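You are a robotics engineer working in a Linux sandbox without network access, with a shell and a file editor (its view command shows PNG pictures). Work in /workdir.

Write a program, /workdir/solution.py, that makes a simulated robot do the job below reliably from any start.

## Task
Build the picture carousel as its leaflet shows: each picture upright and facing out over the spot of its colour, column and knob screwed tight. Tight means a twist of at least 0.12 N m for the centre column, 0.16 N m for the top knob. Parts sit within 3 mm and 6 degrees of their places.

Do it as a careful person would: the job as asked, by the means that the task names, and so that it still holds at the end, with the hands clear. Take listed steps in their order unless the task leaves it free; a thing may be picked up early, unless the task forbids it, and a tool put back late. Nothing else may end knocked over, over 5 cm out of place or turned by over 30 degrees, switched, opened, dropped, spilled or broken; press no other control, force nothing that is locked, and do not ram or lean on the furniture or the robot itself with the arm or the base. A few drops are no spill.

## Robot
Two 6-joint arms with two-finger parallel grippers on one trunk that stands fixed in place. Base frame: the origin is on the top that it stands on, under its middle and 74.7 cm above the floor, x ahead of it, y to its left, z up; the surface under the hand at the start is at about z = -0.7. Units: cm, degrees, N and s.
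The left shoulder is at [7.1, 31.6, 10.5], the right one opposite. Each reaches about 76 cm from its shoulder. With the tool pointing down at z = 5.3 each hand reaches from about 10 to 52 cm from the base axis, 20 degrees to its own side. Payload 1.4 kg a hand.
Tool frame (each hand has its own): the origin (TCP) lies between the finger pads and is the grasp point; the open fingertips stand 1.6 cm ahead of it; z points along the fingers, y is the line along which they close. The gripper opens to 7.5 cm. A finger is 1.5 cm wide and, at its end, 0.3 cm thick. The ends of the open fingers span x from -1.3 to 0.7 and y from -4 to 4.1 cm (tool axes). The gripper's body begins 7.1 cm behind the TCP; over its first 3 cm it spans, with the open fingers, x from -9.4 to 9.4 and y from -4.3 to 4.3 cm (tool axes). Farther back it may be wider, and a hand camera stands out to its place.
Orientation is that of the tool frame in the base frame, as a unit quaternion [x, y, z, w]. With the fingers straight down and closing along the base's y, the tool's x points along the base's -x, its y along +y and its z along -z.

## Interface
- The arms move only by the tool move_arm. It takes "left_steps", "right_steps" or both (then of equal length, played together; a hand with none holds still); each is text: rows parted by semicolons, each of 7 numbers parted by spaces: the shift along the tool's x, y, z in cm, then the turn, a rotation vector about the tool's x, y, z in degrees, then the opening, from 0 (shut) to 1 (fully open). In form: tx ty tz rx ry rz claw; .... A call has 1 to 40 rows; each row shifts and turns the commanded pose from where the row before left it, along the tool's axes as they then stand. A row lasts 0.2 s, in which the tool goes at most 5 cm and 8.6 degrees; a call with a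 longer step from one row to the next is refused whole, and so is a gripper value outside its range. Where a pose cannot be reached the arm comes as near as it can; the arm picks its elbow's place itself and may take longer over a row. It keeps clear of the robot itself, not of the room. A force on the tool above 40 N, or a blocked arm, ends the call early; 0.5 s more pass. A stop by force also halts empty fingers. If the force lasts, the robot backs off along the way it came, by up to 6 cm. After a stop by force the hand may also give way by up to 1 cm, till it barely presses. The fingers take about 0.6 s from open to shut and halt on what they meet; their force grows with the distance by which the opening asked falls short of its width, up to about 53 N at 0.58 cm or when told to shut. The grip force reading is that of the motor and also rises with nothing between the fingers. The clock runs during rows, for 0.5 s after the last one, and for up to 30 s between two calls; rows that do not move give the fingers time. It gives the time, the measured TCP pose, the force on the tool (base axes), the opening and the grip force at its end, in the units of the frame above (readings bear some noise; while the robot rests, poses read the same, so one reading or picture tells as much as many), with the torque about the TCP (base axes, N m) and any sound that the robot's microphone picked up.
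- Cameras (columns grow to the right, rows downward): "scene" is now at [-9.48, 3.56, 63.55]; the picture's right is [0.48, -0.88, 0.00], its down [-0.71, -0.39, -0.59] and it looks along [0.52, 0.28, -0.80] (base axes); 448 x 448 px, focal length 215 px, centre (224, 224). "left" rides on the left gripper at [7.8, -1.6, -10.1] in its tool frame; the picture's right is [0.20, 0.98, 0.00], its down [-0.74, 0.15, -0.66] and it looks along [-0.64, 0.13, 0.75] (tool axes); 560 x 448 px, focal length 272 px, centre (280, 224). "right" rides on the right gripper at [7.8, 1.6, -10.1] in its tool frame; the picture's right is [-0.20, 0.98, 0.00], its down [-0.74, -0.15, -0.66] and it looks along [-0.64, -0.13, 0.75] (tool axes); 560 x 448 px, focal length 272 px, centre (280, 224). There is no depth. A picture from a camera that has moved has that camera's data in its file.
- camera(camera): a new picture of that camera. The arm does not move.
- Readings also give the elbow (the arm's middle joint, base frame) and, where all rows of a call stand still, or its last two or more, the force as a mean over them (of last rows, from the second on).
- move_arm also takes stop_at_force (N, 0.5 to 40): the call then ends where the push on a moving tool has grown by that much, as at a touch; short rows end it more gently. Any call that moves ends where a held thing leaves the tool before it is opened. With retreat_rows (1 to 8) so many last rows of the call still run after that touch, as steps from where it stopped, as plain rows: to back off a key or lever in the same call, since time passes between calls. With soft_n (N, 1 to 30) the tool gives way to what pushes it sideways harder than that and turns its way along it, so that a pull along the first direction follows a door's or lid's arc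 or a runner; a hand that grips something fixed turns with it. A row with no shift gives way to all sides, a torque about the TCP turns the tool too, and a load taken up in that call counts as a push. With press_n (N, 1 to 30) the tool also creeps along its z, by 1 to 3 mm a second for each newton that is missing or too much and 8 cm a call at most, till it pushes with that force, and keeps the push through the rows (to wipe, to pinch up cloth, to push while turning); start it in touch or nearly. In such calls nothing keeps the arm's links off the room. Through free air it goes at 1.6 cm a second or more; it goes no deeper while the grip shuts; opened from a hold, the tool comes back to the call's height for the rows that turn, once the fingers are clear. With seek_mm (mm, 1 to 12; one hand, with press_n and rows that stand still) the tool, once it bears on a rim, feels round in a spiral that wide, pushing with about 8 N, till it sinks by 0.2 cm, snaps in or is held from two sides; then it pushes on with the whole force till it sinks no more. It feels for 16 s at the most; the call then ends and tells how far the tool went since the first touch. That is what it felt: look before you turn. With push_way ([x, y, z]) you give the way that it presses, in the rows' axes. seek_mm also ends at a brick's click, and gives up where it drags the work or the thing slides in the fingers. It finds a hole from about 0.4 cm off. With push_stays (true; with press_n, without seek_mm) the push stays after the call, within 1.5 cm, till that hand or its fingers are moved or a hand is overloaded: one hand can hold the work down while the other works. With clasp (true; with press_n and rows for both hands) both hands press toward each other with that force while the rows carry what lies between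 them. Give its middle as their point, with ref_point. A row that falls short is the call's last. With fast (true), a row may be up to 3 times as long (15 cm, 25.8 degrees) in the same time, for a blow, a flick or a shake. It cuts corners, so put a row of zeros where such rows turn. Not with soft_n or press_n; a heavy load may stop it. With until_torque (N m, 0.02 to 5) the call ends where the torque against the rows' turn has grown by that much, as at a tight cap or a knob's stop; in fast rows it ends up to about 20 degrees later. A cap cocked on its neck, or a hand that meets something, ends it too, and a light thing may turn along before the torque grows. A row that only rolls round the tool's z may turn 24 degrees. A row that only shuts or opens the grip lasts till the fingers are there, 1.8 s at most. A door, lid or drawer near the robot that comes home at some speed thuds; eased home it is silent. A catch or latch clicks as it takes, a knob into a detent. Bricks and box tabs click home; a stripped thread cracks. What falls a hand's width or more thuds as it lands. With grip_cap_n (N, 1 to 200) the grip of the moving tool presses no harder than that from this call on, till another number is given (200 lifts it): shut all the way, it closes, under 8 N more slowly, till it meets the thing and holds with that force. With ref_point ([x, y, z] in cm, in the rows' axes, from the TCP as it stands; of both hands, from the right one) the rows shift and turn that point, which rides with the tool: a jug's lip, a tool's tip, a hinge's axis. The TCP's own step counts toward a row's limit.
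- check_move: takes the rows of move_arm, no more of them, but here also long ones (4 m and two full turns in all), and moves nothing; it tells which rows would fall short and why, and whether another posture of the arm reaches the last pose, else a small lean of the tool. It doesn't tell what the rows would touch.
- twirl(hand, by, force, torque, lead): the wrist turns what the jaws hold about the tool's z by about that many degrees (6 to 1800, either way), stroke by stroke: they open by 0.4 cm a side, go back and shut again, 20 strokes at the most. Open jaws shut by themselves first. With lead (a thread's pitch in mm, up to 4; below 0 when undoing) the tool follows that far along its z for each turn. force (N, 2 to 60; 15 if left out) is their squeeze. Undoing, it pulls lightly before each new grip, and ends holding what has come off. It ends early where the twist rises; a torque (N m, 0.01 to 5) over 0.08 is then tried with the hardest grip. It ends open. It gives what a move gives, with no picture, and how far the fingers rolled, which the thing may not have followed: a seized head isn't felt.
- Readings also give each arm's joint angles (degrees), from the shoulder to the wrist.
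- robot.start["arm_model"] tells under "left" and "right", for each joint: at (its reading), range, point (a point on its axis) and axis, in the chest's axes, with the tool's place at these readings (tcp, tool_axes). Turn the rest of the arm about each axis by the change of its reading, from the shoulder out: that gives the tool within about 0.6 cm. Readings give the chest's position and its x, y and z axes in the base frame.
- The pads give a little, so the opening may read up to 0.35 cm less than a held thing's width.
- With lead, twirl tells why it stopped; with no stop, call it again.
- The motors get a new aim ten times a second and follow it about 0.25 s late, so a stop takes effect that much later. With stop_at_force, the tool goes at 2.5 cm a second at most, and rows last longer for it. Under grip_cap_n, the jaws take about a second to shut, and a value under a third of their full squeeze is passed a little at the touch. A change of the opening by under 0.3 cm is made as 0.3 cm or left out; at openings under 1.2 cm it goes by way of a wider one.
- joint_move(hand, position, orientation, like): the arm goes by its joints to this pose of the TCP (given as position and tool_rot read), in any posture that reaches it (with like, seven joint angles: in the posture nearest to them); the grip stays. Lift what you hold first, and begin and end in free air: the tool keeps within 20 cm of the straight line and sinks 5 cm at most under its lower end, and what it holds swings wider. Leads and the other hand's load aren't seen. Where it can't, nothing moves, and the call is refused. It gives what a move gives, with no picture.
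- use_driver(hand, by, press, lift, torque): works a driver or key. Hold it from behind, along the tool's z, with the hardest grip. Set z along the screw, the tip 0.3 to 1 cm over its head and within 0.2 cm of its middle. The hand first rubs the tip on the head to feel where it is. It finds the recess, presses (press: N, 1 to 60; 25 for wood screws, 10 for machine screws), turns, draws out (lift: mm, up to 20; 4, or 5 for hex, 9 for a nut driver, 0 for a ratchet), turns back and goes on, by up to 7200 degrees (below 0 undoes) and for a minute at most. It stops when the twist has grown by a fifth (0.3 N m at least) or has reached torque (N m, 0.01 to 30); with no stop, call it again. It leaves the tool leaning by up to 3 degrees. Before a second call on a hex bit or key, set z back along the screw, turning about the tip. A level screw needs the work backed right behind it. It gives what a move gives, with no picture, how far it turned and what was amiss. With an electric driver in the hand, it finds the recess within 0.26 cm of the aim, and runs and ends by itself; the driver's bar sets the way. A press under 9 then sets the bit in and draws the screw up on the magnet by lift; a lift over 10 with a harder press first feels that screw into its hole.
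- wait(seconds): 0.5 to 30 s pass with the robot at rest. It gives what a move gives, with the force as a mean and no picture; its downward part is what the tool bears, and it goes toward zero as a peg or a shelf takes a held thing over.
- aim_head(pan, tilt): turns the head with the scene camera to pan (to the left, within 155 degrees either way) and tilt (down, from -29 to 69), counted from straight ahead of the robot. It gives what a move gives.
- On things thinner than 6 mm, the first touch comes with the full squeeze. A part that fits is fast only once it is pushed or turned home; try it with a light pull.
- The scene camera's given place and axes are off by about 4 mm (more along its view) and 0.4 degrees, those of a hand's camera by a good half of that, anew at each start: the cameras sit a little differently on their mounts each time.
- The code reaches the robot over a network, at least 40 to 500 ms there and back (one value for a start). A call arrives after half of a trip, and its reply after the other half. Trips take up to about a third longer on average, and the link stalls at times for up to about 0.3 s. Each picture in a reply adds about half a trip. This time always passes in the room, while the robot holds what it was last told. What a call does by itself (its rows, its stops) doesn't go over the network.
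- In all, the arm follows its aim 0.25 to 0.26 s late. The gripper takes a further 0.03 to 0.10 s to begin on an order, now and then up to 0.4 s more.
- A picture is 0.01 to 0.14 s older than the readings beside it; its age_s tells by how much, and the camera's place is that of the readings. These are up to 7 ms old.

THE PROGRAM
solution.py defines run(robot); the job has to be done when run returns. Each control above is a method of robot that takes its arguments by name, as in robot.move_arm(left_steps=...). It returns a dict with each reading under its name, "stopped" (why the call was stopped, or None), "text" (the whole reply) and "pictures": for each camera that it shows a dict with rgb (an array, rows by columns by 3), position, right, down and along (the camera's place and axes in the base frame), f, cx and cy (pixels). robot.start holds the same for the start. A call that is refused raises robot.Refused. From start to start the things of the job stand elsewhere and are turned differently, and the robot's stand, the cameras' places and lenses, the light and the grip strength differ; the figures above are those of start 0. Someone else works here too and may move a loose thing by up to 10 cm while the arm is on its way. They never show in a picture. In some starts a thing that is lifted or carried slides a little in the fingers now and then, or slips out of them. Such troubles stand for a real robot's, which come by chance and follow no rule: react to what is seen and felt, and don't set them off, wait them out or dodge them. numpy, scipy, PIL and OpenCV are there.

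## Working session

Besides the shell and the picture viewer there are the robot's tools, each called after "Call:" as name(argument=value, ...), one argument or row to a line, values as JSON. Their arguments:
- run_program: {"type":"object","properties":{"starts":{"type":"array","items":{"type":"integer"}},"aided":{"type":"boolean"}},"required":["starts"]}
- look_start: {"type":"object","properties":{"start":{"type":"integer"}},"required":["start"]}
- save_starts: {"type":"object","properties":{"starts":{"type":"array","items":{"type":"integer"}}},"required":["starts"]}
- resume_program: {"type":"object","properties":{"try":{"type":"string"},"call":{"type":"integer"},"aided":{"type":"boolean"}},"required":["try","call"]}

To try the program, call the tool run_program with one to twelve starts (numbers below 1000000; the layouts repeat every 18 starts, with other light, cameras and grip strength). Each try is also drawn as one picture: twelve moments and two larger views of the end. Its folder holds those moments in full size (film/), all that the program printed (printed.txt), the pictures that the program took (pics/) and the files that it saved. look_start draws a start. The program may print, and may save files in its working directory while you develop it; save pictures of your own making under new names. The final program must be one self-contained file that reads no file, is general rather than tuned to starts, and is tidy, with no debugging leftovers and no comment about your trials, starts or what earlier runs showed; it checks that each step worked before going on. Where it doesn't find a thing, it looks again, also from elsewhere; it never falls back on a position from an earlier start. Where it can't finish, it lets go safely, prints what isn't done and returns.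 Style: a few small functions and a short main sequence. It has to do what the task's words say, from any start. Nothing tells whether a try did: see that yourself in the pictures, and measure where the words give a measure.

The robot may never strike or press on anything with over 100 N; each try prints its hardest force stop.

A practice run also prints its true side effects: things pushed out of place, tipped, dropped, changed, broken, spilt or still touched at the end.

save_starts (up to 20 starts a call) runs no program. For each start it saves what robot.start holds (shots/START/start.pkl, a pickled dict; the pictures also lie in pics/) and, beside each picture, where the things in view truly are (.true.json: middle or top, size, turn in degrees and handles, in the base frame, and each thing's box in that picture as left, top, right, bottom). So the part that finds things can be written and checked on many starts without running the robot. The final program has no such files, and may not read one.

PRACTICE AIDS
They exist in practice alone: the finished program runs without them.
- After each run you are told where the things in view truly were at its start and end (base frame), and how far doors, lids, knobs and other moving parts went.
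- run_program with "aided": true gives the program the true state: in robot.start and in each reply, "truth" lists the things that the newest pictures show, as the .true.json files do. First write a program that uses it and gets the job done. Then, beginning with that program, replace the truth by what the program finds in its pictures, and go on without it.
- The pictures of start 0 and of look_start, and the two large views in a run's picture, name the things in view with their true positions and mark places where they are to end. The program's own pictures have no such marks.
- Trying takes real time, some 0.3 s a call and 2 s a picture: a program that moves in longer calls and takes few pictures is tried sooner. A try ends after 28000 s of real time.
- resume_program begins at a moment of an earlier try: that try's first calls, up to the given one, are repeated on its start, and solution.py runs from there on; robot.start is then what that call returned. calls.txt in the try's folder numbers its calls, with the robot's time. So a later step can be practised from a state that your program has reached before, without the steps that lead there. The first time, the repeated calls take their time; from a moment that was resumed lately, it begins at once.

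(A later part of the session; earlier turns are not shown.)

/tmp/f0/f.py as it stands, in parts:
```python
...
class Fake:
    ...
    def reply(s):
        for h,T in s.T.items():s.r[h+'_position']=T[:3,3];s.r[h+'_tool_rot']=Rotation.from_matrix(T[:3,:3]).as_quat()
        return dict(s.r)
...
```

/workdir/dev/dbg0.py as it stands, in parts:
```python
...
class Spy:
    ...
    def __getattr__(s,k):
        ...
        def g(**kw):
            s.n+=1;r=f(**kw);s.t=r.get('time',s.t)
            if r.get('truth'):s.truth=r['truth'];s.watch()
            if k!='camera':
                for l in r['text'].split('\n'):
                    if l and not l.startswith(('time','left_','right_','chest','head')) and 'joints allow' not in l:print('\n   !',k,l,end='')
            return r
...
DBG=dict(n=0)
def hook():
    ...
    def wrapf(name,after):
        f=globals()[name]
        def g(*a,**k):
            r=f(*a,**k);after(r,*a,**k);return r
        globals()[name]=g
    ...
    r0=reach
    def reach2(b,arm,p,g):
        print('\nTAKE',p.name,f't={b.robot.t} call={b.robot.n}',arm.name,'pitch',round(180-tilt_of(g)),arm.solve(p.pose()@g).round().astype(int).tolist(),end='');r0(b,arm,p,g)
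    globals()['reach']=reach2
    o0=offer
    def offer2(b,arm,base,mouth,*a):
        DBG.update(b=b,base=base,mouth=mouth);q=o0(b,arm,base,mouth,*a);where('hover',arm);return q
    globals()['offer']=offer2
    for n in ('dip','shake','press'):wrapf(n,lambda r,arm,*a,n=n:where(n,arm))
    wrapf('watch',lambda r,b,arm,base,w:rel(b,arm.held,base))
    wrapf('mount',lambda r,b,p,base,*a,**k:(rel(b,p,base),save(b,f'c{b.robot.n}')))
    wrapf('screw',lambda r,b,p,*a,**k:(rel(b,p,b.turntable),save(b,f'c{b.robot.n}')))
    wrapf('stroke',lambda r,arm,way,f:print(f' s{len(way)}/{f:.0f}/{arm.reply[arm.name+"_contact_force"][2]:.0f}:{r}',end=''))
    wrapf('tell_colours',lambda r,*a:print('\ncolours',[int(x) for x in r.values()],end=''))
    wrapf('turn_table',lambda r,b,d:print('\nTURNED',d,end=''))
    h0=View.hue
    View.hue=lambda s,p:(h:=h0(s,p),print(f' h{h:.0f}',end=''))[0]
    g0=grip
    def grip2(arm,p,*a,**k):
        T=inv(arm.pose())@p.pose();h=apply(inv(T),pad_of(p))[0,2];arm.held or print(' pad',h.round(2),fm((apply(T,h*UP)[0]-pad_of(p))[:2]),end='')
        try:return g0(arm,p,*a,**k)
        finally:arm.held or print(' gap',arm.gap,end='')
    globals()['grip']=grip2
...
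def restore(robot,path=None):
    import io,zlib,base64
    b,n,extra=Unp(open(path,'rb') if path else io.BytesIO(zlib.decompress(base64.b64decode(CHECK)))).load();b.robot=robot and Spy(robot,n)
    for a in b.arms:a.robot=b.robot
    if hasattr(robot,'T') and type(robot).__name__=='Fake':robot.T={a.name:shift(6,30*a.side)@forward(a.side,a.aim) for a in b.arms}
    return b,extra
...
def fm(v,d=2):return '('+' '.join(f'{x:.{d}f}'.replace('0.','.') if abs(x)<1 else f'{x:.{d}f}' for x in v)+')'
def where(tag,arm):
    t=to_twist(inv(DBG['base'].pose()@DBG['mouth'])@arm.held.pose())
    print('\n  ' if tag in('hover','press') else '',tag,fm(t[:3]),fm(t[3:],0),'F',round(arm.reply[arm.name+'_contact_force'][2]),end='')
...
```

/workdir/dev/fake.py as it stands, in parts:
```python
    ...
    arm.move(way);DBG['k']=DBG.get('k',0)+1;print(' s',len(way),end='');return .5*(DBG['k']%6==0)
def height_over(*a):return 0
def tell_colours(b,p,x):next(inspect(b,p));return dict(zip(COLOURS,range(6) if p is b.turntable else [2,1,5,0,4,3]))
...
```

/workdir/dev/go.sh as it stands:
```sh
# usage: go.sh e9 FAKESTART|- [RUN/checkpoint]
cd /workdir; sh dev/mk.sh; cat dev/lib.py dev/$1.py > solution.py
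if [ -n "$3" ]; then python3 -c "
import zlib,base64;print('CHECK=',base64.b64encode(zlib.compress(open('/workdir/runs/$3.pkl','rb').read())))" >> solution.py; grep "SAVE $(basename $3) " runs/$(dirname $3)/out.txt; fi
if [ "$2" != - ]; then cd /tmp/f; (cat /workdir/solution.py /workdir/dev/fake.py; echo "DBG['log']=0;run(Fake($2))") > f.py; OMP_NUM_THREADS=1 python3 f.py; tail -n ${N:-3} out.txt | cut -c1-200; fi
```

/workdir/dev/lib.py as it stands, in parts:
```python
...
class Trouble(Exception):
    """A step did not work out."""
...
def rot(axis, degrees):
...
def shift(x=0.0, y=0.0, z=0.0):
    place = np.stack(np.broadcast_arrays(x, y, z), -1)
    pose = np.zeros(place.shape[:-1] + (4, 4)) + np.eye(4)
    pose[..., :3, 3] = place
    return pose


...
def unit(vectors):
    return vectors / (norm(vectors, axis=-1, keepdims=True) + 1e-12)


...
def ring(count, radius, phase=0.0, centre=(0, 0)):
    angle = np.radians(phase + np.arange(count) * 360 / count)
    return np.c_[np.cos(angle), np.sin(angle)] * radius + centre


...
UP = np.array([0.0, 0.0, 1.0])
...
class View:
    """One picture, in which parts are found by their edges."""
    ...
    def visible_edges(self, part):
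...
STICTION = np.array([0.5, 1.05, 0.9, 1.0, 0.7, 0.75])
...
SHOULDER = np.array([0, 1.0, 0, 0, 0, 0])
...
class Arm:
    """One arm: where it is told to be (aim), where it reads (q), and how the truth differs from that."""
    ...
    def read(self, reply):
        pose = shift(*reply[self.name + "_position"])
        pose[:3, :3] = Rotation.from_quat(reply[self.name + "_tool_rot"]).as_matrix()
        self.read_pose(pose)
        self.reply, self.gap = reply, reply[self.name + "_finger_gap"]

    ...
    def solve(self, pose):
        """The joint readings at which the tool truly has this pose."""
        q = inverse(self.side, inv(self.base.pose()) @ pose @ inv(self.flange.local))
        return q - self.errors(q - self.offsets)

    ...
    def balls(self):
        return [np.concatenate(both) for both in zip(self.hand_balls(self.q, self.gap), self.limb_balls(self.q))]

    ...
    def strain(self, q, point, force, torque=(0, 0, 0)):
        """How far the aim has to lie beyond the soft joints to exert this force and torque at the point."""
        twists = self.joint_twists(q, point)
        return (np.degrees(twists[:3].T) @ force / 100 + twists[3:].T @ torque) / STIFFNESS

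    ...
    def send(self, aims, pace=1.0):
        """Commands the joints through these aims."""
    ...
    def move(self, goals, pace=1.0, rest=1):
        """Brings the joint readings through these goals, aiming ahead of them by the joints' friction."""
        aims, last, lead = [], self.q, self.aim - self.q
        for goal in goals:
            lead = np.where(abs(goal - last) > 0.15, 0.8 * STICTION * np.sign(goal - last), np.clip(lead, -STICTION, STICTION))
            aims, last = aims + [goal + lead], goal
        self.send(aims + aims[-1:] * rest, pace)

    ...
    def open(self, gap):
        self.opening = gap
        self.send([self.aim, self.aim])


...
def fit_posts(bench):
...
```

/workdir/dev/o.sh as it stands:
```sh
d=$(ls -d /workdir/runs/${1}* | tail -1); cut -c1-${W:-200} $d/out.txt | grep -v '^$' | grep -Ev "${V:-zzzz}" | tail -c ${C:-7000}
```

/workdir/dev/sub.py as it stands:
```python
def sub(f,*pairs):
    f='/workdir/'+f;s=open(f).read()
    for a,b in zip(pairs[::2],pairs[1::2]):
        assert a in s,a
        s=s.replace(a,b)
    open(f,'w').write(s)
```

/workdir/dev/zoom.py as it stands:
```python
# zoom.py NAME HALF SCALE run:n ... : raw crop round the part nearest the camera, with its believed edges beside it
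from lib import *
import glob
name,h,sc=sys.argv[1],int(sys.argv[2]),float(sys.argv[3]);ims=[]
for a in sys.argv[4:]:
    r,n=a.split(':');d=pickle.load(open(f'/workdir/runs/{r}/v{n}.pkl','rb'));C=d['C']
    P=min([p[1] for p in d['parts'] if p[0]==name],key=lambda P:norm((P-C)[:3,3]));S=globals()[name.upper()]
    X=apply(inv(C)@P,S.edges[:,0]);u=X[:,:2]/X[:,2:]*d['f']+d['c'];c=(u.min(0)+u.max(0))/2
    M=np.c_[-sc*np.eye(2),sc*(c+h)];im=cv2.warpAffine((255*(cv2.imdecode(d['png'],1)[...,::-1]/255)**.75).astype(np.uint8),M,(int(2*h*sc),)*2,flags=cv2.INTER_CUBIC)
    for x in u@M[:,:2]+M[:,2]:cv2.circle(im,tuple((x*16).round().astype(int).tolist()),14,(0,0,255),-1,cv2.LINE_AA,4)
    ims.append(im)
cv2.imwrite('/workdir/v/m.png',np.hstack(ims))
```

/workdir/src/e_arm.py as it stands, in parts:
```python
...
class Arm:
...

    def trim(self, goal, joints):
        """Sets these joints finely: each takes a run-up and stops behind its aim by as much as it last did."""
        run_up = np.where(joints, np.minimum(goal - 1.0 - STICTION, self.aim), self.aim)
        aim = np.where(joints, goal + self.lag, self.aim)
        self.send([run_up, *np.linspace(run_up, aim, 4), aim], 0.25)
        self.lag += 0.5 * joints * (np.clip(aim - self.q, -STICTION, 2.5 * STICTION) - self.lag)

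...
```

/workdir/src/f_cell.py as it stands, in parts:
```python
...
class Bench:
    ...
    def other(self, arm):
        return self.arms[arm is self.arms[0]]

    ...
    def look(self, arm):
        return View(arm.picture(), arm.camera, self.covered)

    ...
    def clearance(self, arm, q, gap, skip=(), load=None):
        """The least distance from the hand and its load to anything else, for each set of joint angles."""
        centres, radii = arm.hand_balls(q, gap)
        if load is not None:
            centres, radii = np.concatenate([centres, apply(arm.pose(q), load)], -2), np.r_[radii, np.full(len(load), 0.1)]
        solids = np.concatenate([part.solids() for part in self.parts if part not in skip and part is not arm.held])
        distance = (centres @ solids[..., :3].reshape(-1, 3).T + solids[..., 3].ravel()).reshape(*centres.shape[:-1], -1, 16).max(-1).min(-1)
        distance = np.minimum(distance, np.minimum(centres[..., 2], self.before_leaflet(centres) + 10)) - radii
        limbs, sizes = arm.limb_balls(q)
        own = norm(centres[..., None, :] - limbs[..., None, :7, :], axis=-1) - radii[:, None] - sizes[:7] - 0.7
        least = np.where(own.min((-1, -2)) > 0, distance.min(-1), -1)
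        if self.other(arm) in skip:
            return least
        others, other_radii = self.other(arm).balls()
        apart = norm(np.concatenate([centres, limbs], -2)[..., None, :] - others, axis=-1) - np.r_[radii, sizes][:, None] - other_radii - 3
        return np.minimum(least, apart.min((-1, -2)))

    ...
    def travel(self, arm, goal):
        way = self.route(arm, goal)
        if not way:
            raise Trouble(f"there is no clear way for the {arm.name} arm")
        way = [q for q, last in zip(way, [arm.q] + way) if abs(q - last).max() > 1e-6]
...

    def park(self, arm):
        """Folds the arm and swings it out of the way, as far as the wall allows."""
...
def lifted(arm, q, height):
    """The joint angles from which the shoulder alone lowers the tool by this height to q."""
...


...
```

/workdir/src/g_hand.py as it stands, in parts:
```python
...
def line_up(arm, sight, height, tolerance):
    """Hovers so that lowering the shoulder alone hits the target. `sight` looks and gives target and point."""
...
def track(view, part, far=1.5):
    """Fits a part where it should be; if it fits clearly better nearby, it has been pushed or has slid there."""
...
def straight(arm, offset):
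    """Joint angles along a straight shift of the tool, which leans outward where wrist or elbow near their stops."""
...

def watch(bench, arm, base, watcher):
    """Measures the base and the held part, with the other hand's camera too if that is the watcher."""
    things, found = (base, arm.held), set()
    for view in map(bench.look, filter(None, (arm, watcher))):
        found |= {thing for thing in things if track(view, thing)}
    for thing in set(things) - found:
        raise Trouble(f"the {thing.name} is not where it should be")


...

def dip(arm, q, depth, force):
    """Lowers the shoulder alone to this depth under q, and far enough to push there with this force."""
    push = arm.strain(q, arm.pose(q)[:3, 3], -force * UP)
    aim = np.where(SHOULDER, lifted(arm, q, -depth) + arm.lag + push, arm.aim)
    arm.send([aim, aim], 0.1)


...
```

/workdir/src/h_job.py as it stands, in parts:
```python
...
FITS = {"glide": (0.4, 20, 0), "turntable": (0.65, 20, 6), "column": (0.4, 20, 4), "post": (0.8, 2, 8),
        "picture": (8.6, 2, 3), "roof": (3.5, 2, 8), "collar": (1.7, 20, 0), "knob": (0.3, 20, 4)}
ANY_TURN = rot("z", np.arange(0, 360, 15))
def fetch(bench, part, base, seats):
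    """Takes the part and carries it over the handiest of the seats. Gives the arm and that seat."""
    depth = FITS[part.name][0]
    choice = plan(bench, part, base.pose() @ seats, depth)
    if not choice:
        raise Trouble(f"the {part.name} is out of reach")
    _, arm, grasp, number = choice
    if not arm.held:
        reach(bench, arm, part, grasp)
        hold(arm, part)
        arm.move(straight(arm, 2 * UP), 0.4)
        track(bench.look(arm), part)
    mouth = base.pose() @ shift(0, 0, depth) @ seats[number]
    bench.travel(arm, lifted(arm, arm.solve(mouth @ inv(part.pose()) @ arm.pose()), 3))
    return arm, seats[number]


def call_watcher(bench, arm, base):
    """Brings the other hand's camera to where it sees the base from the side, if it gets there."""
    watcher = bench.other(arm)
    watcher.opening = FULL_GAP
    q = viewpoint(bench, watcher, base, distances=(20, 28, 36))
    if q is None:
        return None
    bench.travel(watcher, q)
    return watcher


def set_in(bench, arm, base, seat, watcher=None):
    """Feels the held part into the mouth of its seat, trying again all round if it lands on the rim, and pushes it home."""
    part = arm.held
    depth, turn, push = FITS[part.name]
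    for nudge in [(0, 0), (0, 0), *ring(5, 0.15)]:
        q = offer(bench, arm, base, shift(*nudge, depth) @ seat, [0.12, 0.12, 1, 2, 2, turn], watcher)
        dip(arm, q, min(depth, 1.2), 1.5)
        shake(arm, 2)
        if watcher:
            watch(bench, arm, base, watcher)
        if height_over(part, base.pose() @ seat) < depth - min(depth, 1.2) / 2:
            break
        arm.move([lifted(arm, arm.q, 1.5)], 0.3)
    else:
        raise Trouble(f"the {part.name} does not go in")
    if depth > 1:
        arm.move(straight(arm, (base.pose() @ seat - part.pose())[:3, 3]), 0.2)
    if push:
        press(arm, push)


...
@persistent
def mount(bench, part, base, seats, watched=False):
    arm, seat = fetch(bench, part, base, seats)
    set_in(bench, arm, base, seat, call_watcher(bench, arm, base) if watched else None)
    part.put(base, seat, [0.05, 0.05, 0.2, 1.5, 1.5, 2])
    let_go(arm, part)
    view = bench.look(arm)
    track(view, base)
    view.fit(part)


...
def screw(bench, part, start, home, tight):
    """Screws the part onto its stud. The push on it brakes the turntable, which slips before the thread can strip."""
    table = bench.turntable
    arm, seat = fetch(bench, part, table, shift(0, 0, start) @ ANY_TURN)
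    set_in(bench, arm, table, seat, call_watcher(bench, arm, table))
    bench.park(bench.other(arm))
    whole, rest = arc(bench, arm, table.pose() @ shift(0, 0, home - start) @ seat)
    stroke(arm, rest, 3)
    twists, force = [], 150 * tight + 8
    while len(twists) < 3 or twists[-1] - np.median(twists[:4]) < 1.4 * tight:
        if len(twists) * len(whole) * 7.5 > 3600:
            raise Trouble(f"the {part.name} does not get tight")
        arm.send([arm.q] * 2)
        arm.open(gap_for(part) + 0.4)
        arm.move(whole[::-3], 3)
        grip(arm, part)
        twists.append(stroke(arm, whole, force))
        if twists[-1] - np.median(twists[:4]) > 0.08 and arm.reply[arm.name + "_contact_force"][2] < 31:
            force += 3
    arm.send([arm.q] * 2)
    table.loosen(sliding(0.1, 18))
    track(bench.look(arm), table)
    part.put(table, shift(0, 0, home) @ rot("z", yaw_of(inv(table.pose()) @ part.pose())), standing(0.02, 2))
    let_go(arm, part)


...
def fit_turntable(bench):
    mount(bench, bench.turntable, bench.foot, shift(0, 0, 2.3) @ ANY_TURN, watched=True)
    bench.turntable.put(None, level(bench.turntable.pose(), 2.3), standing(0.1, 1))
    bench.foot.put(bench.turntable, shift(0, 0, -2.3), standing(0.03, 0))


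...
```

View /workdir/runs/026_start7/film.png

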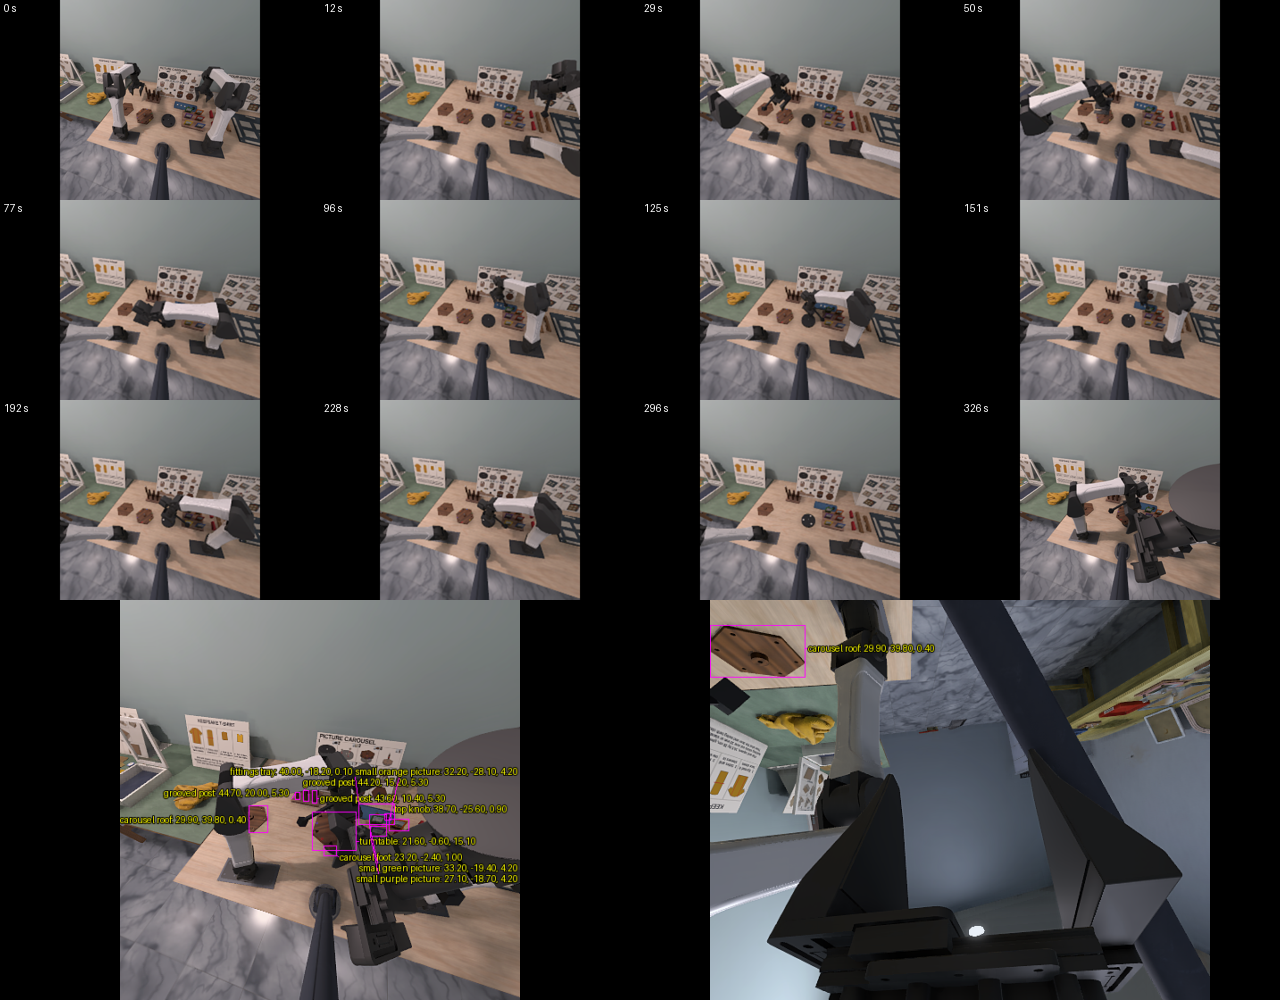

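```bash
cd /workdir/dev; python3 - <<'E'
from sub import sub
sub('src/f_cell.py','''        if self.other(arm) in skip:
            return least
        others, other_radii = self.other(arm).balls()
''','''        mast = np.linspace(np.zeros(3), self.head.pose()[:3, 3], 14), np.linspace(1.5, 6, 14)
        others, other_radii = mast if self.other(arm) in skip else map(np.concatenate, zip(mast, self.other(arm).balls()))
''')
s=open('../src/g_hand.py').read()
a=s.index('def watch(');b=s.index('def dip(')
s=s[:a]+'''def watch(bench, arm, base):
    """Measures the held part and, unless that hides it, the base."""
    view = bench.look(arm)
    for part in (base, arm.held):
        if (part is arm.held or len(view.visible_edges(base)) > 20) and not track(view, part):
            raise Trouble(f"the {part.name} is not where it should be")


def offer(bench, arm, base, mouth, tolerance):
    """Lines the held part's underside up over this pose on the base. Gives the joint angles at the touch."""
    def sight():
        watch(bench, arm, base)
        in_hand = inv(arm.pose()) @ arm.held.pose()
        return base.pose() @ mouth @ inv(in_hand), in_hand[:3, 3]

    return line_up(arm, sight, 1.0, tolerance)


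def height_over(part, pose):
    return (inv(pose) @ part.pose())[2, 3]


def feel(arm, mouth, depth):
    """Drags the held part to and fro across the mouth with a light push. Tells whether it sank in by this depth."""
    part, drag = arm.held, 0.6
    for spot in ring(25, 0.3)[np.arange(0, 168, 14) % 25]:
        height = height_over(part, mouth)
        if height < -depth:
            break
        goal = mouth @ shift(*spot, min(height, 0.1) - 0.25)
        way, q = unit((goal - part.pose())[:3, 3] * [1, 1, 0]), arm.solve(goal @ inv(part.pose()) @ arm.pose())
        aim = q + arm.strain(q, goal[:3, 3], drag * way - 2 * UP) + 0.8 * STICTION * np.clip((q - arm.q) / 0.2, -1, 1)
        arm.send(np.linspace(arm.aim, aim, 4)[1:])
        drag = np.clip(drag + (goal - part.pose())[:3, 3] @ way, 0, 3)
    return height_over(part, mouth) < -depth


'''+s[b:]
open('../src/g_hand.py','w').write(s)
s=open('../src/h_job.py').read()
a=s.index('def call_watcher(');b=s.index('    if depth > 1:')
s=s[:a]+'''def set_in(bench, arm, base, seat):
    """Feels the held part into the mouth of its seat and pushes it home."""
    part = arm.held
    depth, turn, push = FITS[part.name]
    mouth = shift(0, 0, depth) @ seat
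    for _ in range(4):
        dip(arm, offer(bench, arm, base, mouth, [0.12, 0.12, 1, 2, 2, turn]), min(depth, 0.8), 1.5)
        if feel(arm, base.pose() @ mouth, min(depth, 0.8) * 0.55):
            break
        arm.move([lifted(arm, arm.q, 1.5)], 0.3)
    else:
        raise Trouble(f"the {part.name} does not go in")
'''+s[b:]
s=s.replace(', call_watcher(bench, arm, base) if watched else None','').replace(', watched=False','').replace(', watched=True','').replace(''', call_watcher(bench, arm, table))
    bench.park(bench.other(arm))''',')')
s=s.replace('''    mouth = base.pose() @ shift(0, 0, depth) @ seats[number]
    bench.travel(arm, lifted(arm, arm.solve(mouth @ inv(part.pose()) @ arm.pose()), 3))
''','''    for aside in (4, 0) if part in (bench.turntable, bench.roof) else (0,):  # a plate hides what lies right under it
        pose = base.pose() @ shift(0, 0, depth) @ seats[number] @ inv(part.pose()) @ arm.pose()
        bench.travel(arm, lifted(arm, arm.solve(pose @ rot("y", -aside) @ shift(-aside)), 3))
        watch(bench, arm, base)
''')
open('../src/h_job.py','w').write(s)
sub('dev/dbg0.py',"('dip','shake','press')","('dip','feel','press')","lambda r,b,arm,base,w:","lambda r,b,arm,base:","and 'joints allow' not in l","and 'joints allow' not in l and 'stops so far' not in l",
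"    h0=View.hue",'''    wrapf('height_over',lambda r,p,m:print(' ',fm((inv(m)@p.pose())[:3,3]),end='',sep=''))
    t0=Arm.trim
    def trim(s,goal,j):
        q=s.q.copy();t0(s,goal,j)
        if DBG.get('trim'):print('\\n    want',fm(np.where(j,goal-q,0)),'got',fm(s.q-q),'lead',fm(s.aim-s.q),end='')
    Arm.trim=trim
    h0=View.hue''')
sub('dev/fake.py',"def height_over(*a):return 0","def height_over(*a):return -1")
E
cat > e14.py <<'E'

@guarded
def run(robot):
    b,_=restore(robot);DBG['trim']=1
    arm, seat = fetch(b, b.column, b.turntable, shift(0, 0, 4.1) @ ANY_TURN)
    for k in range(4):
        set_in(b, arm, b.turntable, seat);watch(b,arm,b.turntable)
        arm.move(straight(arm,2*UP),0.3);DBG['trim']=k<1
E
cd ..; ls runs/026_start14/c*.pkl; sh dev/go.sh e14 - 026_start14/c148
```

```text
runs/026_start14/c116.pkl
runs/026_start14/c148.pkl
runs/026_start14/c63.pkl
runs/026_start14/c92.pkl
runs/026_start14/cal.pkl
SAVE c148 call 148 t 259.2
```

Call:
resume_program(
  try="026_start14",
  call=148,
  aided=true,
)

```text
start 14: the program ran to its end; ended at 316 s after 35 calls; force stops 0; side effects: pc column is still touched; picture: runs/027_start14/film.png
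truly, at the start (base frame, cm): carousel foot middle [22.2, -20.5, 1.1], turned -7.0 degrees; nylon glide middle [47.1, -31.0, 0.6], turned 86.0 degrees; nylon glide middle [46.8, -34.6, 0.6], turned 86.0 degrees; nylon glide middle [46.5, -38.2, 0.6], turned 86.0 degrees; turntable middle [22.1, -0.3, 1.9], turned -90.0 degrees; grooved post middle [42.0, 6.1, 5.4], turned -55.0 degrees; grooved post middle [42.3, 1.4, 5.4], turned -55.0 degrees; grooved post middle [42.7, -3.4, 5.4], turned -55.0 degrees; grooved post middle [46.7, 6.5, 5.4], turned -55.0 degrees; grooved post middle [47.1, 1.7, 5.4], turned -55.0 degrees; grooved post middle [47.5, -3.0, 5.4], turned -55.0 degrees; small red picture middle [32.9, -44.0, 4.3], turned -85.0 degrees; small yellow picture middle [26.0, -35.7, 4.3], turned -85.0 degrees; small green picture middle [38.3, -34.7, 4.3], turned -85.0 degrees; small orange picture middle [39.0, -43.5, 4.3], turned -85.0 degrees; small purple picture middle [32.1, -35.2, 4.3], turned -85.0 degrees
truly, at the end (base frame, cm): turntable middle [21.9, -19.6, 5.2], turned -130.0 degrees; small red picture middle [32.9, -44.0, 4.3], turned -85.0 degrees; small yellow picture middle [26.0, -35.7, 4.3], turned -85.0 degrees; small green picture middle [38.3, -34.7, 4.3], turned -85.0 degrees; small blue picture middle [26.7, -44.5, 4.3], turned -85.0 degrees; small orange picture middle [39.0, -43.5, 4.3], turned -85.0 degrees; small purple picture middle [32.1, -35.2, 4.3], turned -85.0 degrees; carousel roof middle [21.2, 20.1, 0.5], turned -96.0 degrees; centre column middle [22.0, -20.0, 12.2], turned -101.0 degrees; top knob middle [46.0, -46.3, 1.0], turned -94.0 degrees; fittings tray middle [46.5, -38.8, 0.2], turned -94.0 degrees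; red wedge middle [32.3, -56.1, 1.1], turned 5.0 degrees; carousel leaflet middle [63.2, -17.0, 12.9], turned -85.0 degrees; red wedge middle [43.3, -55.3, 1.1], turned 5.0 degrees
```

```bash
cd /workdir; W=420 C=9000 sh dev/o.sh
```

```text
TAKE column t=0 call=148 left pitch 30 [15, 9, 112, 27, 80, -17]
  #0 column 0.63 (-.4 .2 -.1 .0 .5 2.6) m3.8
    want (1.01 .00 .00 -.47 .98 2.51) got (1.06 .01 -.08 -.77 .95 2.05) lead (.35 -.21 .08 1.11 .59 1.06) m1.4
    want (.00 .00 .00 .51 .14 .57) got (-.02 .03 -.08 .15 -.14 .58) lead (.37 -.24 .16 1.31 .85 .83) m1.3
    want (.00 .00 .00 .46 .22 .00) got (.15 -.02 .10 .40 .27 .19) lead (.21 -.22 .07 1.19 .66 .64) m1.1
    want (.00 .00 .00 .00 .47 -.19) got (.03 -.02 .03 .30 .38 -.35) lead (.19 -.20 .04 .89 .78 .99) m1.1
    want (.00 .00 .00 -.39 .21 .28) got (-.04 .06 -.07 .11 .22 -.02) lead (.23 -.25 .11 .66 .73 1.20)
  #1 column 0.64 (-.1 -.1 -.0 -.2 .2 3.0) m2.0
    want (.00 .00 .00 -.61 .18 3.08) got (.06 -.01 -.07 -.70 .42 3.13) lead (.17 -.24 .16 1.00 .50 1.00) m0.6
  #2 column 0.65 (-.0 -.1 -.0 -.2 .1 2.6) m1.2
    want (.00 11.69 .00 .00 .00 .00) got (.02 11.57 .77 .15 -.05 .11) lead (.15 .96 -.59 .85 .31 .61)
  #3 column 0.58  pad 5.49 (-.41 -.04) gap 2.24
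  #4 column 0.51 
  #5 turntable 0.75 , column 0.46  ERR (.01 .02 -.05) z 7.25 tilt 3 0
  #6 turntable 0.76 , column 0.46  ERR (.02 .01 .04) z 7.15 tilt 3 0 m8.8
    want (-1.08 2.41 -.64 .00 .00 -.34) got (-1.09 2.42 -1.08 1.40 -.03 -.07) lead (.39 .89 1.17 -.26 .58 .76) m5.6
    want (.00 1.06 -1.55 .00 -1.97 -3.62) got (-.00 1.29 -2.28 -.14 -2.04 -3.69) lead (.39 .66 1.68 -.12 .69 .96) m3.0
    want (.00 .00 .97 .00 .00 -.12) got (-.00 .05 .65 .08 -.02 -.22) lead (.40 .61 1.63 -.20 .71 1.03) m0.6
  #7 turntable 0.77 , column 0.46  ERR (.04 -.03 -.00) z 5.25 tilt 1 0 m0.5
   hover (.08 -.06 .79) (-0 -0 -4) F 1 dip (-.14 .11 .02) (0 0 -3) F 2 (-.14 .11 .02) (-.13 .08 .02) (-.09 .02 .07) (-.10 .03 .02) (-.04 -.05 .04) (-.03 .03 .10) (.11 -.24 -.30) (.11 -.24 -.30) feel (.11 -.24 -.30) (-0 0 -0) F 0
   press (.03 -.26 -.29) (-0 0 -0) F 4
  #8 turntable 0.73 , column 0.47  ERR (.01 -.02 .04) z 4.05 tilt 1 1 MOVED turntable (-.3 .8 1.2) 0 tilt 3
  #9 turntable 0.26 NO <run_path>.Trouble: the turntable is not where it should be
```

```bash
cd /workdir/dev; cat > e15.py <<'E'

@guarded
def run(robot):
    b,_=restore(robot);a=b.arms[0]
    b.park(b.arms[1])
    for q0 in ([15,-12,112,27,80,-17],[20,10,70,70,90,10]):
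        b.travel(a,np.array(q0,float))
        for centre in (0,1):
            for pace in (.25,.1,.04):
                a.trim(a.q+.3,SHOULDER==0)
                if centre:a.send([np.where(SHOULDER,a.aim,a.q)]*2,.1)
                q=a.q.copy();l=a.aim-a.q
                a.send([a.aim+6*SHOULDER]*2,pace);d=a.q-q;q=a.q.copy()
                a.send([a.aim-6*SHOULDER]*2,pace)
                print('\n',centre,pace,'lead',fm(l,1),'down',fm(d),'up',fm(a.q-q),end='')
        print('\n',fm(a.q),a.reply['left_joint angles'])
E
cd ..; sh dev/go.sh e15 - 026_start14/c148
```

```text
SAVE c148 call 148 t 259.2
```

Call:
resume_program(
  try="026_start14",
  call=148,
)

```text
start 14: the program ran to its end; ended at 375 s after 45 calls; force stops 0; side effects: none; picture: runs/028_start14/film.png
truly, at the start (base frame, cm): carousel foot middle [22.2, -20.5, 1.1], turned -7.0 degrees; nylon glide middle [47.1, -31.0, 0.6], turned 86.0 degrees; nylon glide middle [46.8, -34.6, 0.6], turned 86.0 degrees; nylon glide middle [46.5, -38.2, 0.6], turned 86.0 degrees; turntable middle [22.1, -0.3, 1.9], turned -90.0 degrees; grooved post middle [42.0, 6.1, 5.4], turned -55.0 degrees; grooved post middle [42.3, 1.4, 5.4], turned -55.0 degrees; grooved post middle [42.7, -3.4, 5.4], turned -55.0 degrees; grooved post middle [46.7, 6.5, 5.4], turned -55.0 degrees; grooved post middle [47.1, 1.7, 5.4], turned -55.0 degrees; grooved post middle [47.5, -3.0, 5.4], turned -55.0 degrees; small red picture middle [32.9, -44.0, 4.3], turned -85.0 degrees; small yellow picture middle [26.0, -35.7, 4.3], turned -85.0 degrees; small green picture middle [38.3, -34.7, 4.3], turned -85.0 degrees; small orange picture middle [39.0, -43.5, 4.3], turned -85.0 degrees; small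 purple picture middle [32.1, -35.2, 4.3], turned -85.0 degrees
truly, at the end (base frame, cm): carousel foot middle [22.2, -20.5, 1.1], turned -7.0 degrees; turntable middle [22.2, -20.5, 4.1], turned -130.0 degrees; grooved post middle [42.0, 6.1, 5.4], turned -55.0 degrees; grooved post middle [42.3, 1.4, 5.4], turned -55.0 degrees; grooved post middle [42.7, -3.4, 5.4], turned -55.0 degrees; grooved post middle [46.7, 6.5, 5.4], turned -55.0 degrees; grooved post middle [47.1, 1.7, 5.4], turned -55.0 degrees; grooved post middle [47.5, -3.0, 5.4], turned -55.0 degrees; small red picture middle [32.9, -44.0, 4.3], turned -85.0 degrees; small yellow picture middle [26.0, -35.7, 4.3], turned -85.0 degrees; small green picture middle [38.3, -34.7, 4.3], turned -85.0 degrees; small blue picture middle [26.7, -44.5, 4.3], turned -85.0 degrees; small orange picture middle [39.0, -43.5, 4.3], turned -85.0 degrees; small purple picture middle [32.1, -35.2, 4.3], turned -85.0 degrees; carousel roof middle [21.2, 20.1, 0.5], turned -96.0 degrees; brass collar middle [46.3, -42.0, 0.5], turned 86.0 degrees
```

```bash
cd /workdir; W=420 C=9000 sh dev/o.sh
```

```text
 0 0.25 lead (.5 -.7 1.2 .8 .7 .9) down (.13 4.72 .29 -.07 .44 .15) up (.13 -4.55 -.06 .42 .03 .20)
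 0 0.1 lead (.4 -.9 1.3 1.0 .5 .7) down (-.03 4.39 .73 .07 -.02 -.03) up (.01 -4.18 -.27 .28 .07 .04)
 0 0.04 lead (.4 -1.0 .8 1.0 .4 .9) down (.09 4.35 .34 .45 .03 .07) up (.04 -4.26 -.15 .28 .13 .05)
 1 0.25 lead (.0 -.7 .0 .0 -.1 -.0) down (-.06 4.35 .39 -.31 -.02 -.06) up (.00 -3.65 -.40 .29 .02 .06)
 1 0.1 lead (.1 -1.2 .1 -.0 -.1 -.0) down (-.14 3.91 .32 -.14 -.24 -.11) up (.04 -4.21 -.21 .10 .01 -.02)
 1 0.04 lead (.1 -.8 -.1 .1 .1 .1) down (-.02 4.19 .29 -.12 .02 .06) up (.05 -4.33 -.33 .21 -.03 -.13)
 (15.72 -12.15 113.90 30.74 82.12 -15.70) [15.7, -12.2, 0.0, 113.9, 30.7, 82.2, -15.7]
 0 0.25 lead (.6 1.2 -.5 1.5 .6 .9) down (.17 5.84 .40 .60 .17 .05) up (-.06 -3.84 -.57 .41 -.06 -.13)
 0 0.1 lead (.4 -.7 .4 .7 .6 .9) down (-.03 3.69 1.01 -.30 .13 .05) up (.03 -2.82 -.70 .52 .11 .05)
 0 0.04 lead (.5 -1.0 .4 .8 .7 1.1) down (.09 3.58 .69 -.08 .34 .26) up (.03 -3.06 -.28 .31 .02 .05)
 1 0.25 lead (.1 -.9 -.3 .1 .1 .1) down (-.01 3.59 .47 -.33 -.11 -.11) up (.05 -3.86 -.35 .23 .08 .15)
 1 0.1 lead (.1 -.8 .3 -.5 .1 .0) down (-.17 4.11 .78 -.53 .02 -.05) up (.17 -3.99 -.36 .23 .02 .04)
 1 0.04 lead (.1 -.8 .0 -.0 .0 -.1) down (-.08 3.70 .53 -.38 -.07 -.06) up (-.03 -3.32 -.58 .42 .07 .09)
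 (21.42 11.99 76.57 71.91 92.13 11.16) [21.4, 12.0, 0.0, 76.6, 71.9, 92.1, 11.1]
```

```bash
cd /workdir/dev; python3 - <<'E'
from sub import sub
sub('src/e_arm.py','''        run_up = np.where(joints, np.minimum(goal - 1.0 - STICTION, self.aim), self.aim)
        aim = np.where(joints, goal + self.lag, self.aim)
''','''        run_up = np.where(joints, np.minimum(goal - 1.0 - np.maximum(STICTION, self.lag), self.aim), self.steady())
        aim = np.where(joints, goal + self.lag, self.steady())
''','''    def trim(self''','''    def steady(self):
        """The aim at which elbow and wrist creep least while other joints move."""
        return np.r_[self.aim[:2], self.q[2:] + [-0.3, 0.2, 0, 0]]

    def trim(self''')
sub('src/g_hand.py','+ arm.lag + push, arm.aim)\n    arm.send([aim, aim], 0.1)','+ arm.lag + push, arm.steady())\n    arm.send([arm.steady(), aim, aim], 0.1)')
E
cat > e14.py <<'E'

@guarded
def run(robot):
    b,_=restore(robot);DBG['trim']=1
    def no(b):raise ValueError
    globals()['recover']=no
    m=mount
    globals()['mount']=lambda *a:(m(*a),no(0))
    fit_posts(b)
E
cd ..; sh dev/go.sh e14 - 026_start1/c277
```

```text
SAVE c277 call 277 t 559.1
```

Call:
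resume_program(
  try="026_start1",
  call=277,
  aided=true,
)

```text
start 1: the program ran to its end; ended at 691 s after 65 calls; force stops 0; side effects: none; picture: runs/029_start1/film.png
truly, at the start (base frame, cm): carousel foot middle [35.1, 10.1, 1.1], turned -65.0 degrees; nylon glide middle [44.6, -7.9, 0.6], turned 85.0 degrees; nylon glide middle [44.3, -11.5, 0.6], turned 85.0 degrees; turntable middle [30.6, 32.6, 1.9], turned -10.0 degrees; grooved post middle [47.9, 31.2, 5.4], turned -66.0 degrees; grooved post middle [47.3, 26.5, 5.4], turned -66.0 degrees; grooved post middle [46.8, 21.7, 5.4], turned -66.0 degrees; grooved post middle [52.6, 30.7, 5.4], turned -66.0 degrees; grooved post middle [52.1, 25.9, 5.4], turned -66.0 degrees; grooved post middle [51.6, 21.2, 5.4], turned -66.0 degrees; small red picture middle [29.3, -16.2, 4.4], turned -96.0 degrees; small yellow picture middle [24.2, -6.7, 4.4], turned -96.0 degrees; small green picture middle [36.5, -8.1, 4.4], turned -96.0 degrees; small blue picture middle [23.2, -15.5, 4.4], turned -96.0 degrees; small orange picture middle [35.5, -16.9, 4.4], turned -96.0 degrees; small purple picture middle [30.3, -7.4, 4.4], turned -96.0 degrees
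truly, at the end (base frame, cm): turntable middle [35.1, 10.1, 4.2], turned -154.0 degrees; grooved post middle [47.9, 31.2, 5.4], turned -66.0 degrees; grooved post middle [40.6, 6.4, 7.9], turned -154.0 degrees; grooved post middle [46.8, 21.7, 5.4], turned -66.0 degrees; grooved post middle [52.6, 30.7, 5.4], turned -66.0 degrees; grooved post middle [52.1, 25.9, 5.4], turned -66.0 degrees; grooved post middle [51.6, 21.2, 5.4], turned -66.0 degrees; small red picture middle [29.3, -16.2, 4.4], turned -96.0 degrees; small yellow picture middle [24.2, -6.7, 4.4], turned -96.0 degrees; small green picture middle [36.5, -8.1, 4.4], turned -96.0 degrees; small blue picture middle [23.2, -15.5, 4.4], turned -96.0 degrees; small orange picture middle [35.5, -16.9, 4.4], turned -96.0 degrees; small purple picture middle [30.3, -7.4, 4.4], turned -96.0 degrees; carousel roof middle [33.7, 52.8, 0.6], turned -18.0 degrees; brass collar middle [43.9, -12.5, 0.5], turned 84.0 degrees; centre column middle [35.1, 10.1, 10.7], turned 86.0 degrees
```

```bash
cd /workdir; W=420 C=90000 sh dev/o.sh | head -30
```

```text
TAKE post t=0 call=277 left pitch 15 [4, 29, 76, 64, 95, 27]
  #0 post rack 0.69 (.0 .3 .4 .0 -.0 .7), post 0.78  m6.0
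    want (.78 4.74 -3.03 1.30 .45 1.10) got (.20 3.58 -1.55 1.02 .31 .99) lead (1.11 2.28 -.92 1.04 .95 .73) m4.2
    want (.52 .00 -1.18 .00 .00 .00) got (.33 .04 -.42 -.13 -.06 -.13) lead (1.01 2.24 -.93 .33 .06 .13) m2.0
    want (.00 .00 -.65 .00 -.44 .00) got (.10 -.03 -.00 -.06 -.33 -.08) lead (.92 2.27 -1.18 .26 .77 .08) m1.7
    want (.00 .00 -.59 .00 .19 .16) got (.06 -.04 .35 -.36 .27 .02) lead (.85 2.31 -1.65 .56 .75 .81) m1.6
    want (.00 .00 -.54 .00 .08 .20) got (-.02 .30 -.19 .18 .17 .08) lead (.88 2.01 -1.16 .02 .70 .87)
  #1 post rack 0.72 , post 0.82  m2.7
    want (.42 .00 -.54 .00 .00 .34) got (.36 .02 -.06 .10 -.04 .12) lead (.97 2.04 -1.33 .10 .04 1.03) m1.8
    want (.00 .00 -.59 .00 -.17 .20) got (-.03 .06 -.04 -.11 -.34 .02) lead (1.01 1.97 -1.43 .31 .91 1.10) m1.2
    want (.00 .00 -.41 .00 .15 .16) got (.08 -.19 .57 -.59 .09 .06) lead (.92 2.17 -1.87 .79 .90 1.11) m1.2
    want (.00 .00 -2.12 1.71 .28 .20) got (-.01 .14 -.95 1.38 .35 .19) lead (.93 2.03 -2.07 1.22 .80 1.07) m2.3
    want (.00 .00 -.83 .00 -.08 .00) got (-.02 .02 -.01 -.06 -.21 .13) lead (.95 2.01 -1.72 .26 .96 -.13)
  #2 post rack 0.71 , post 0.81  m2.1
    want (.00 .00 -.75 .00 .16 .11) got (.03 .02 -.00 -.04 .17 .10) lead (.93 2.10 -1.65 .24 .89 1.08) m2.0
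    want (.00 .00 -.72 .00 .00 .00) got (.00 .06 -.13 -.07 -.08 .01) lead (.93 2.03 -1.49 .27 .08 -.01) m1.4
    want (.00 .00 -.52 .00 .00 -.14) got (-.01 -.02 .04 -.15 -.01 -.24) lead (.95 2.05 -1.46 .35 .01 1.17) m1.2
    want (.00 .00 -.39 .00 .00 .25) got (-.01 -.03 .05 -.04 -.09 .12) lead (.95 2.08 -1.34 .24 .09 1.25) m1.2
    want (.00 .00 -.40 .00 .12 .20) got (.04 .12 -.18 .00 .23 .48) lead (.92 1.96 -1.12 .20 .78 .92)
  #3 post rack 0.71 , post 0.79  m0.7
    want (.00 5.91 .00 .00 .00 .00) got (-.07 5.21 1.43 -.14 -.16 -.18) lead (.95 2.41 -1.73 .34 .16 .18)
  #4 post rack 0.66 , post 0.74  pad 8.26 (-.42 -.37) gap 1.86
  #5 post 0.65 
  #6 turntable 0.65 (.1 -.1 -.2 .1 .1 -.1), post 0.70  ERR (-.03 .10 .32) z 4.65 tilt 5 0
  #7 turntable 0.65 , post 0.69  ERR (-.04 .12 .35) z 4.65 tilt 5 0 m6.1
    want (.00 4.50 -1.45 .00 -.72 -.30) got (-.00 4.02 -.43 -.15 -.46 .20) lead (.37 2.54 -1.92 .35 .58 .56) m3.3
    want (.00 .00 -.85 .00 -.10 -.34) got (.06 .02 .70 -.72 -.01 -.10) lead (.31 2.52 -2.45 .92 .62 .56) m2.5
    want (.00 .00 -.61 .00 .00 -.44) got (.00 .21 -.07 -.12 -.02 -.15) lead (.31 2.31 -1.43 .32 .02 .40) m1.6
    want (.00 -.80 -.40 .00 .00 -.12) got (.01 -.93 .11 -.09 .01 -.08) lead (.29 2.43 -1.41 .29 -.01 .50) m1.6
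    want (.00 .00 -.40 .00 .00 -.08) got (-.06 .30 -.07 .03 -.05 -.33) lead (.36 2.13 -1.23 .17 .05 .78)
```

```bash
cd /workdir; W=320 V=want sh dev/o.sh | tail -9; cd dev; python3 zoom.py post 130 2 029_start1:5 029_start1:9; python3 - <<'E'
import cv2,glob,numpy as np
a=cv2.imread('/workdir/v/m.png');n=max(int(f.split('/o')[-1][:-4]) for f in glob.glob('/workdir/runs/029_start1/o*.jpg'))
b=cv2.imread(f'/workdir/runs/029_start1/o{n}.jpg');cv2.imwrite('/workdir/v/m.png',np.hstack([a,b[60:580,200:700]]))
E
```

```text
  #9 turntable 0.57 , post 0.63  ERR (.03 .13 .39) z 1.75 tilt 1 0 m2.0
  #10 turntable 0.58 , post 0.67  ERR (.03 .12 .34) z 2.15 tilt 1 0 m2.8
  #11 turntable 0.56 , post 0.64  ERR (-.03 .17 .41) z 1.75 tilt 1 0 m3.2
  #12 turntable 0.56 , post 0.63  ERR (-.03 .11 .39) z 1.65 tilt 1 0 m1.9
   hover (.04 -.16 .28) (1 1 1) F -1 dip (.01 -.08 -.72) (0 0 1) F 5 (.01 -.08 -.72) (.01 -.08 -.72) feel (.01 -.08 -.72) (0 0 1) F 5
   press (-.10 -.20 -.71) (1 1 1) F 8
  #13 turntable 0.65 , post 0.65 (.0 -.1 .3 .2 -.0 -.2) ERR (.01 .10 .34) z 0.75 tilt 0 0
SAVE c342 call 342 t 690.1
ValueError
```

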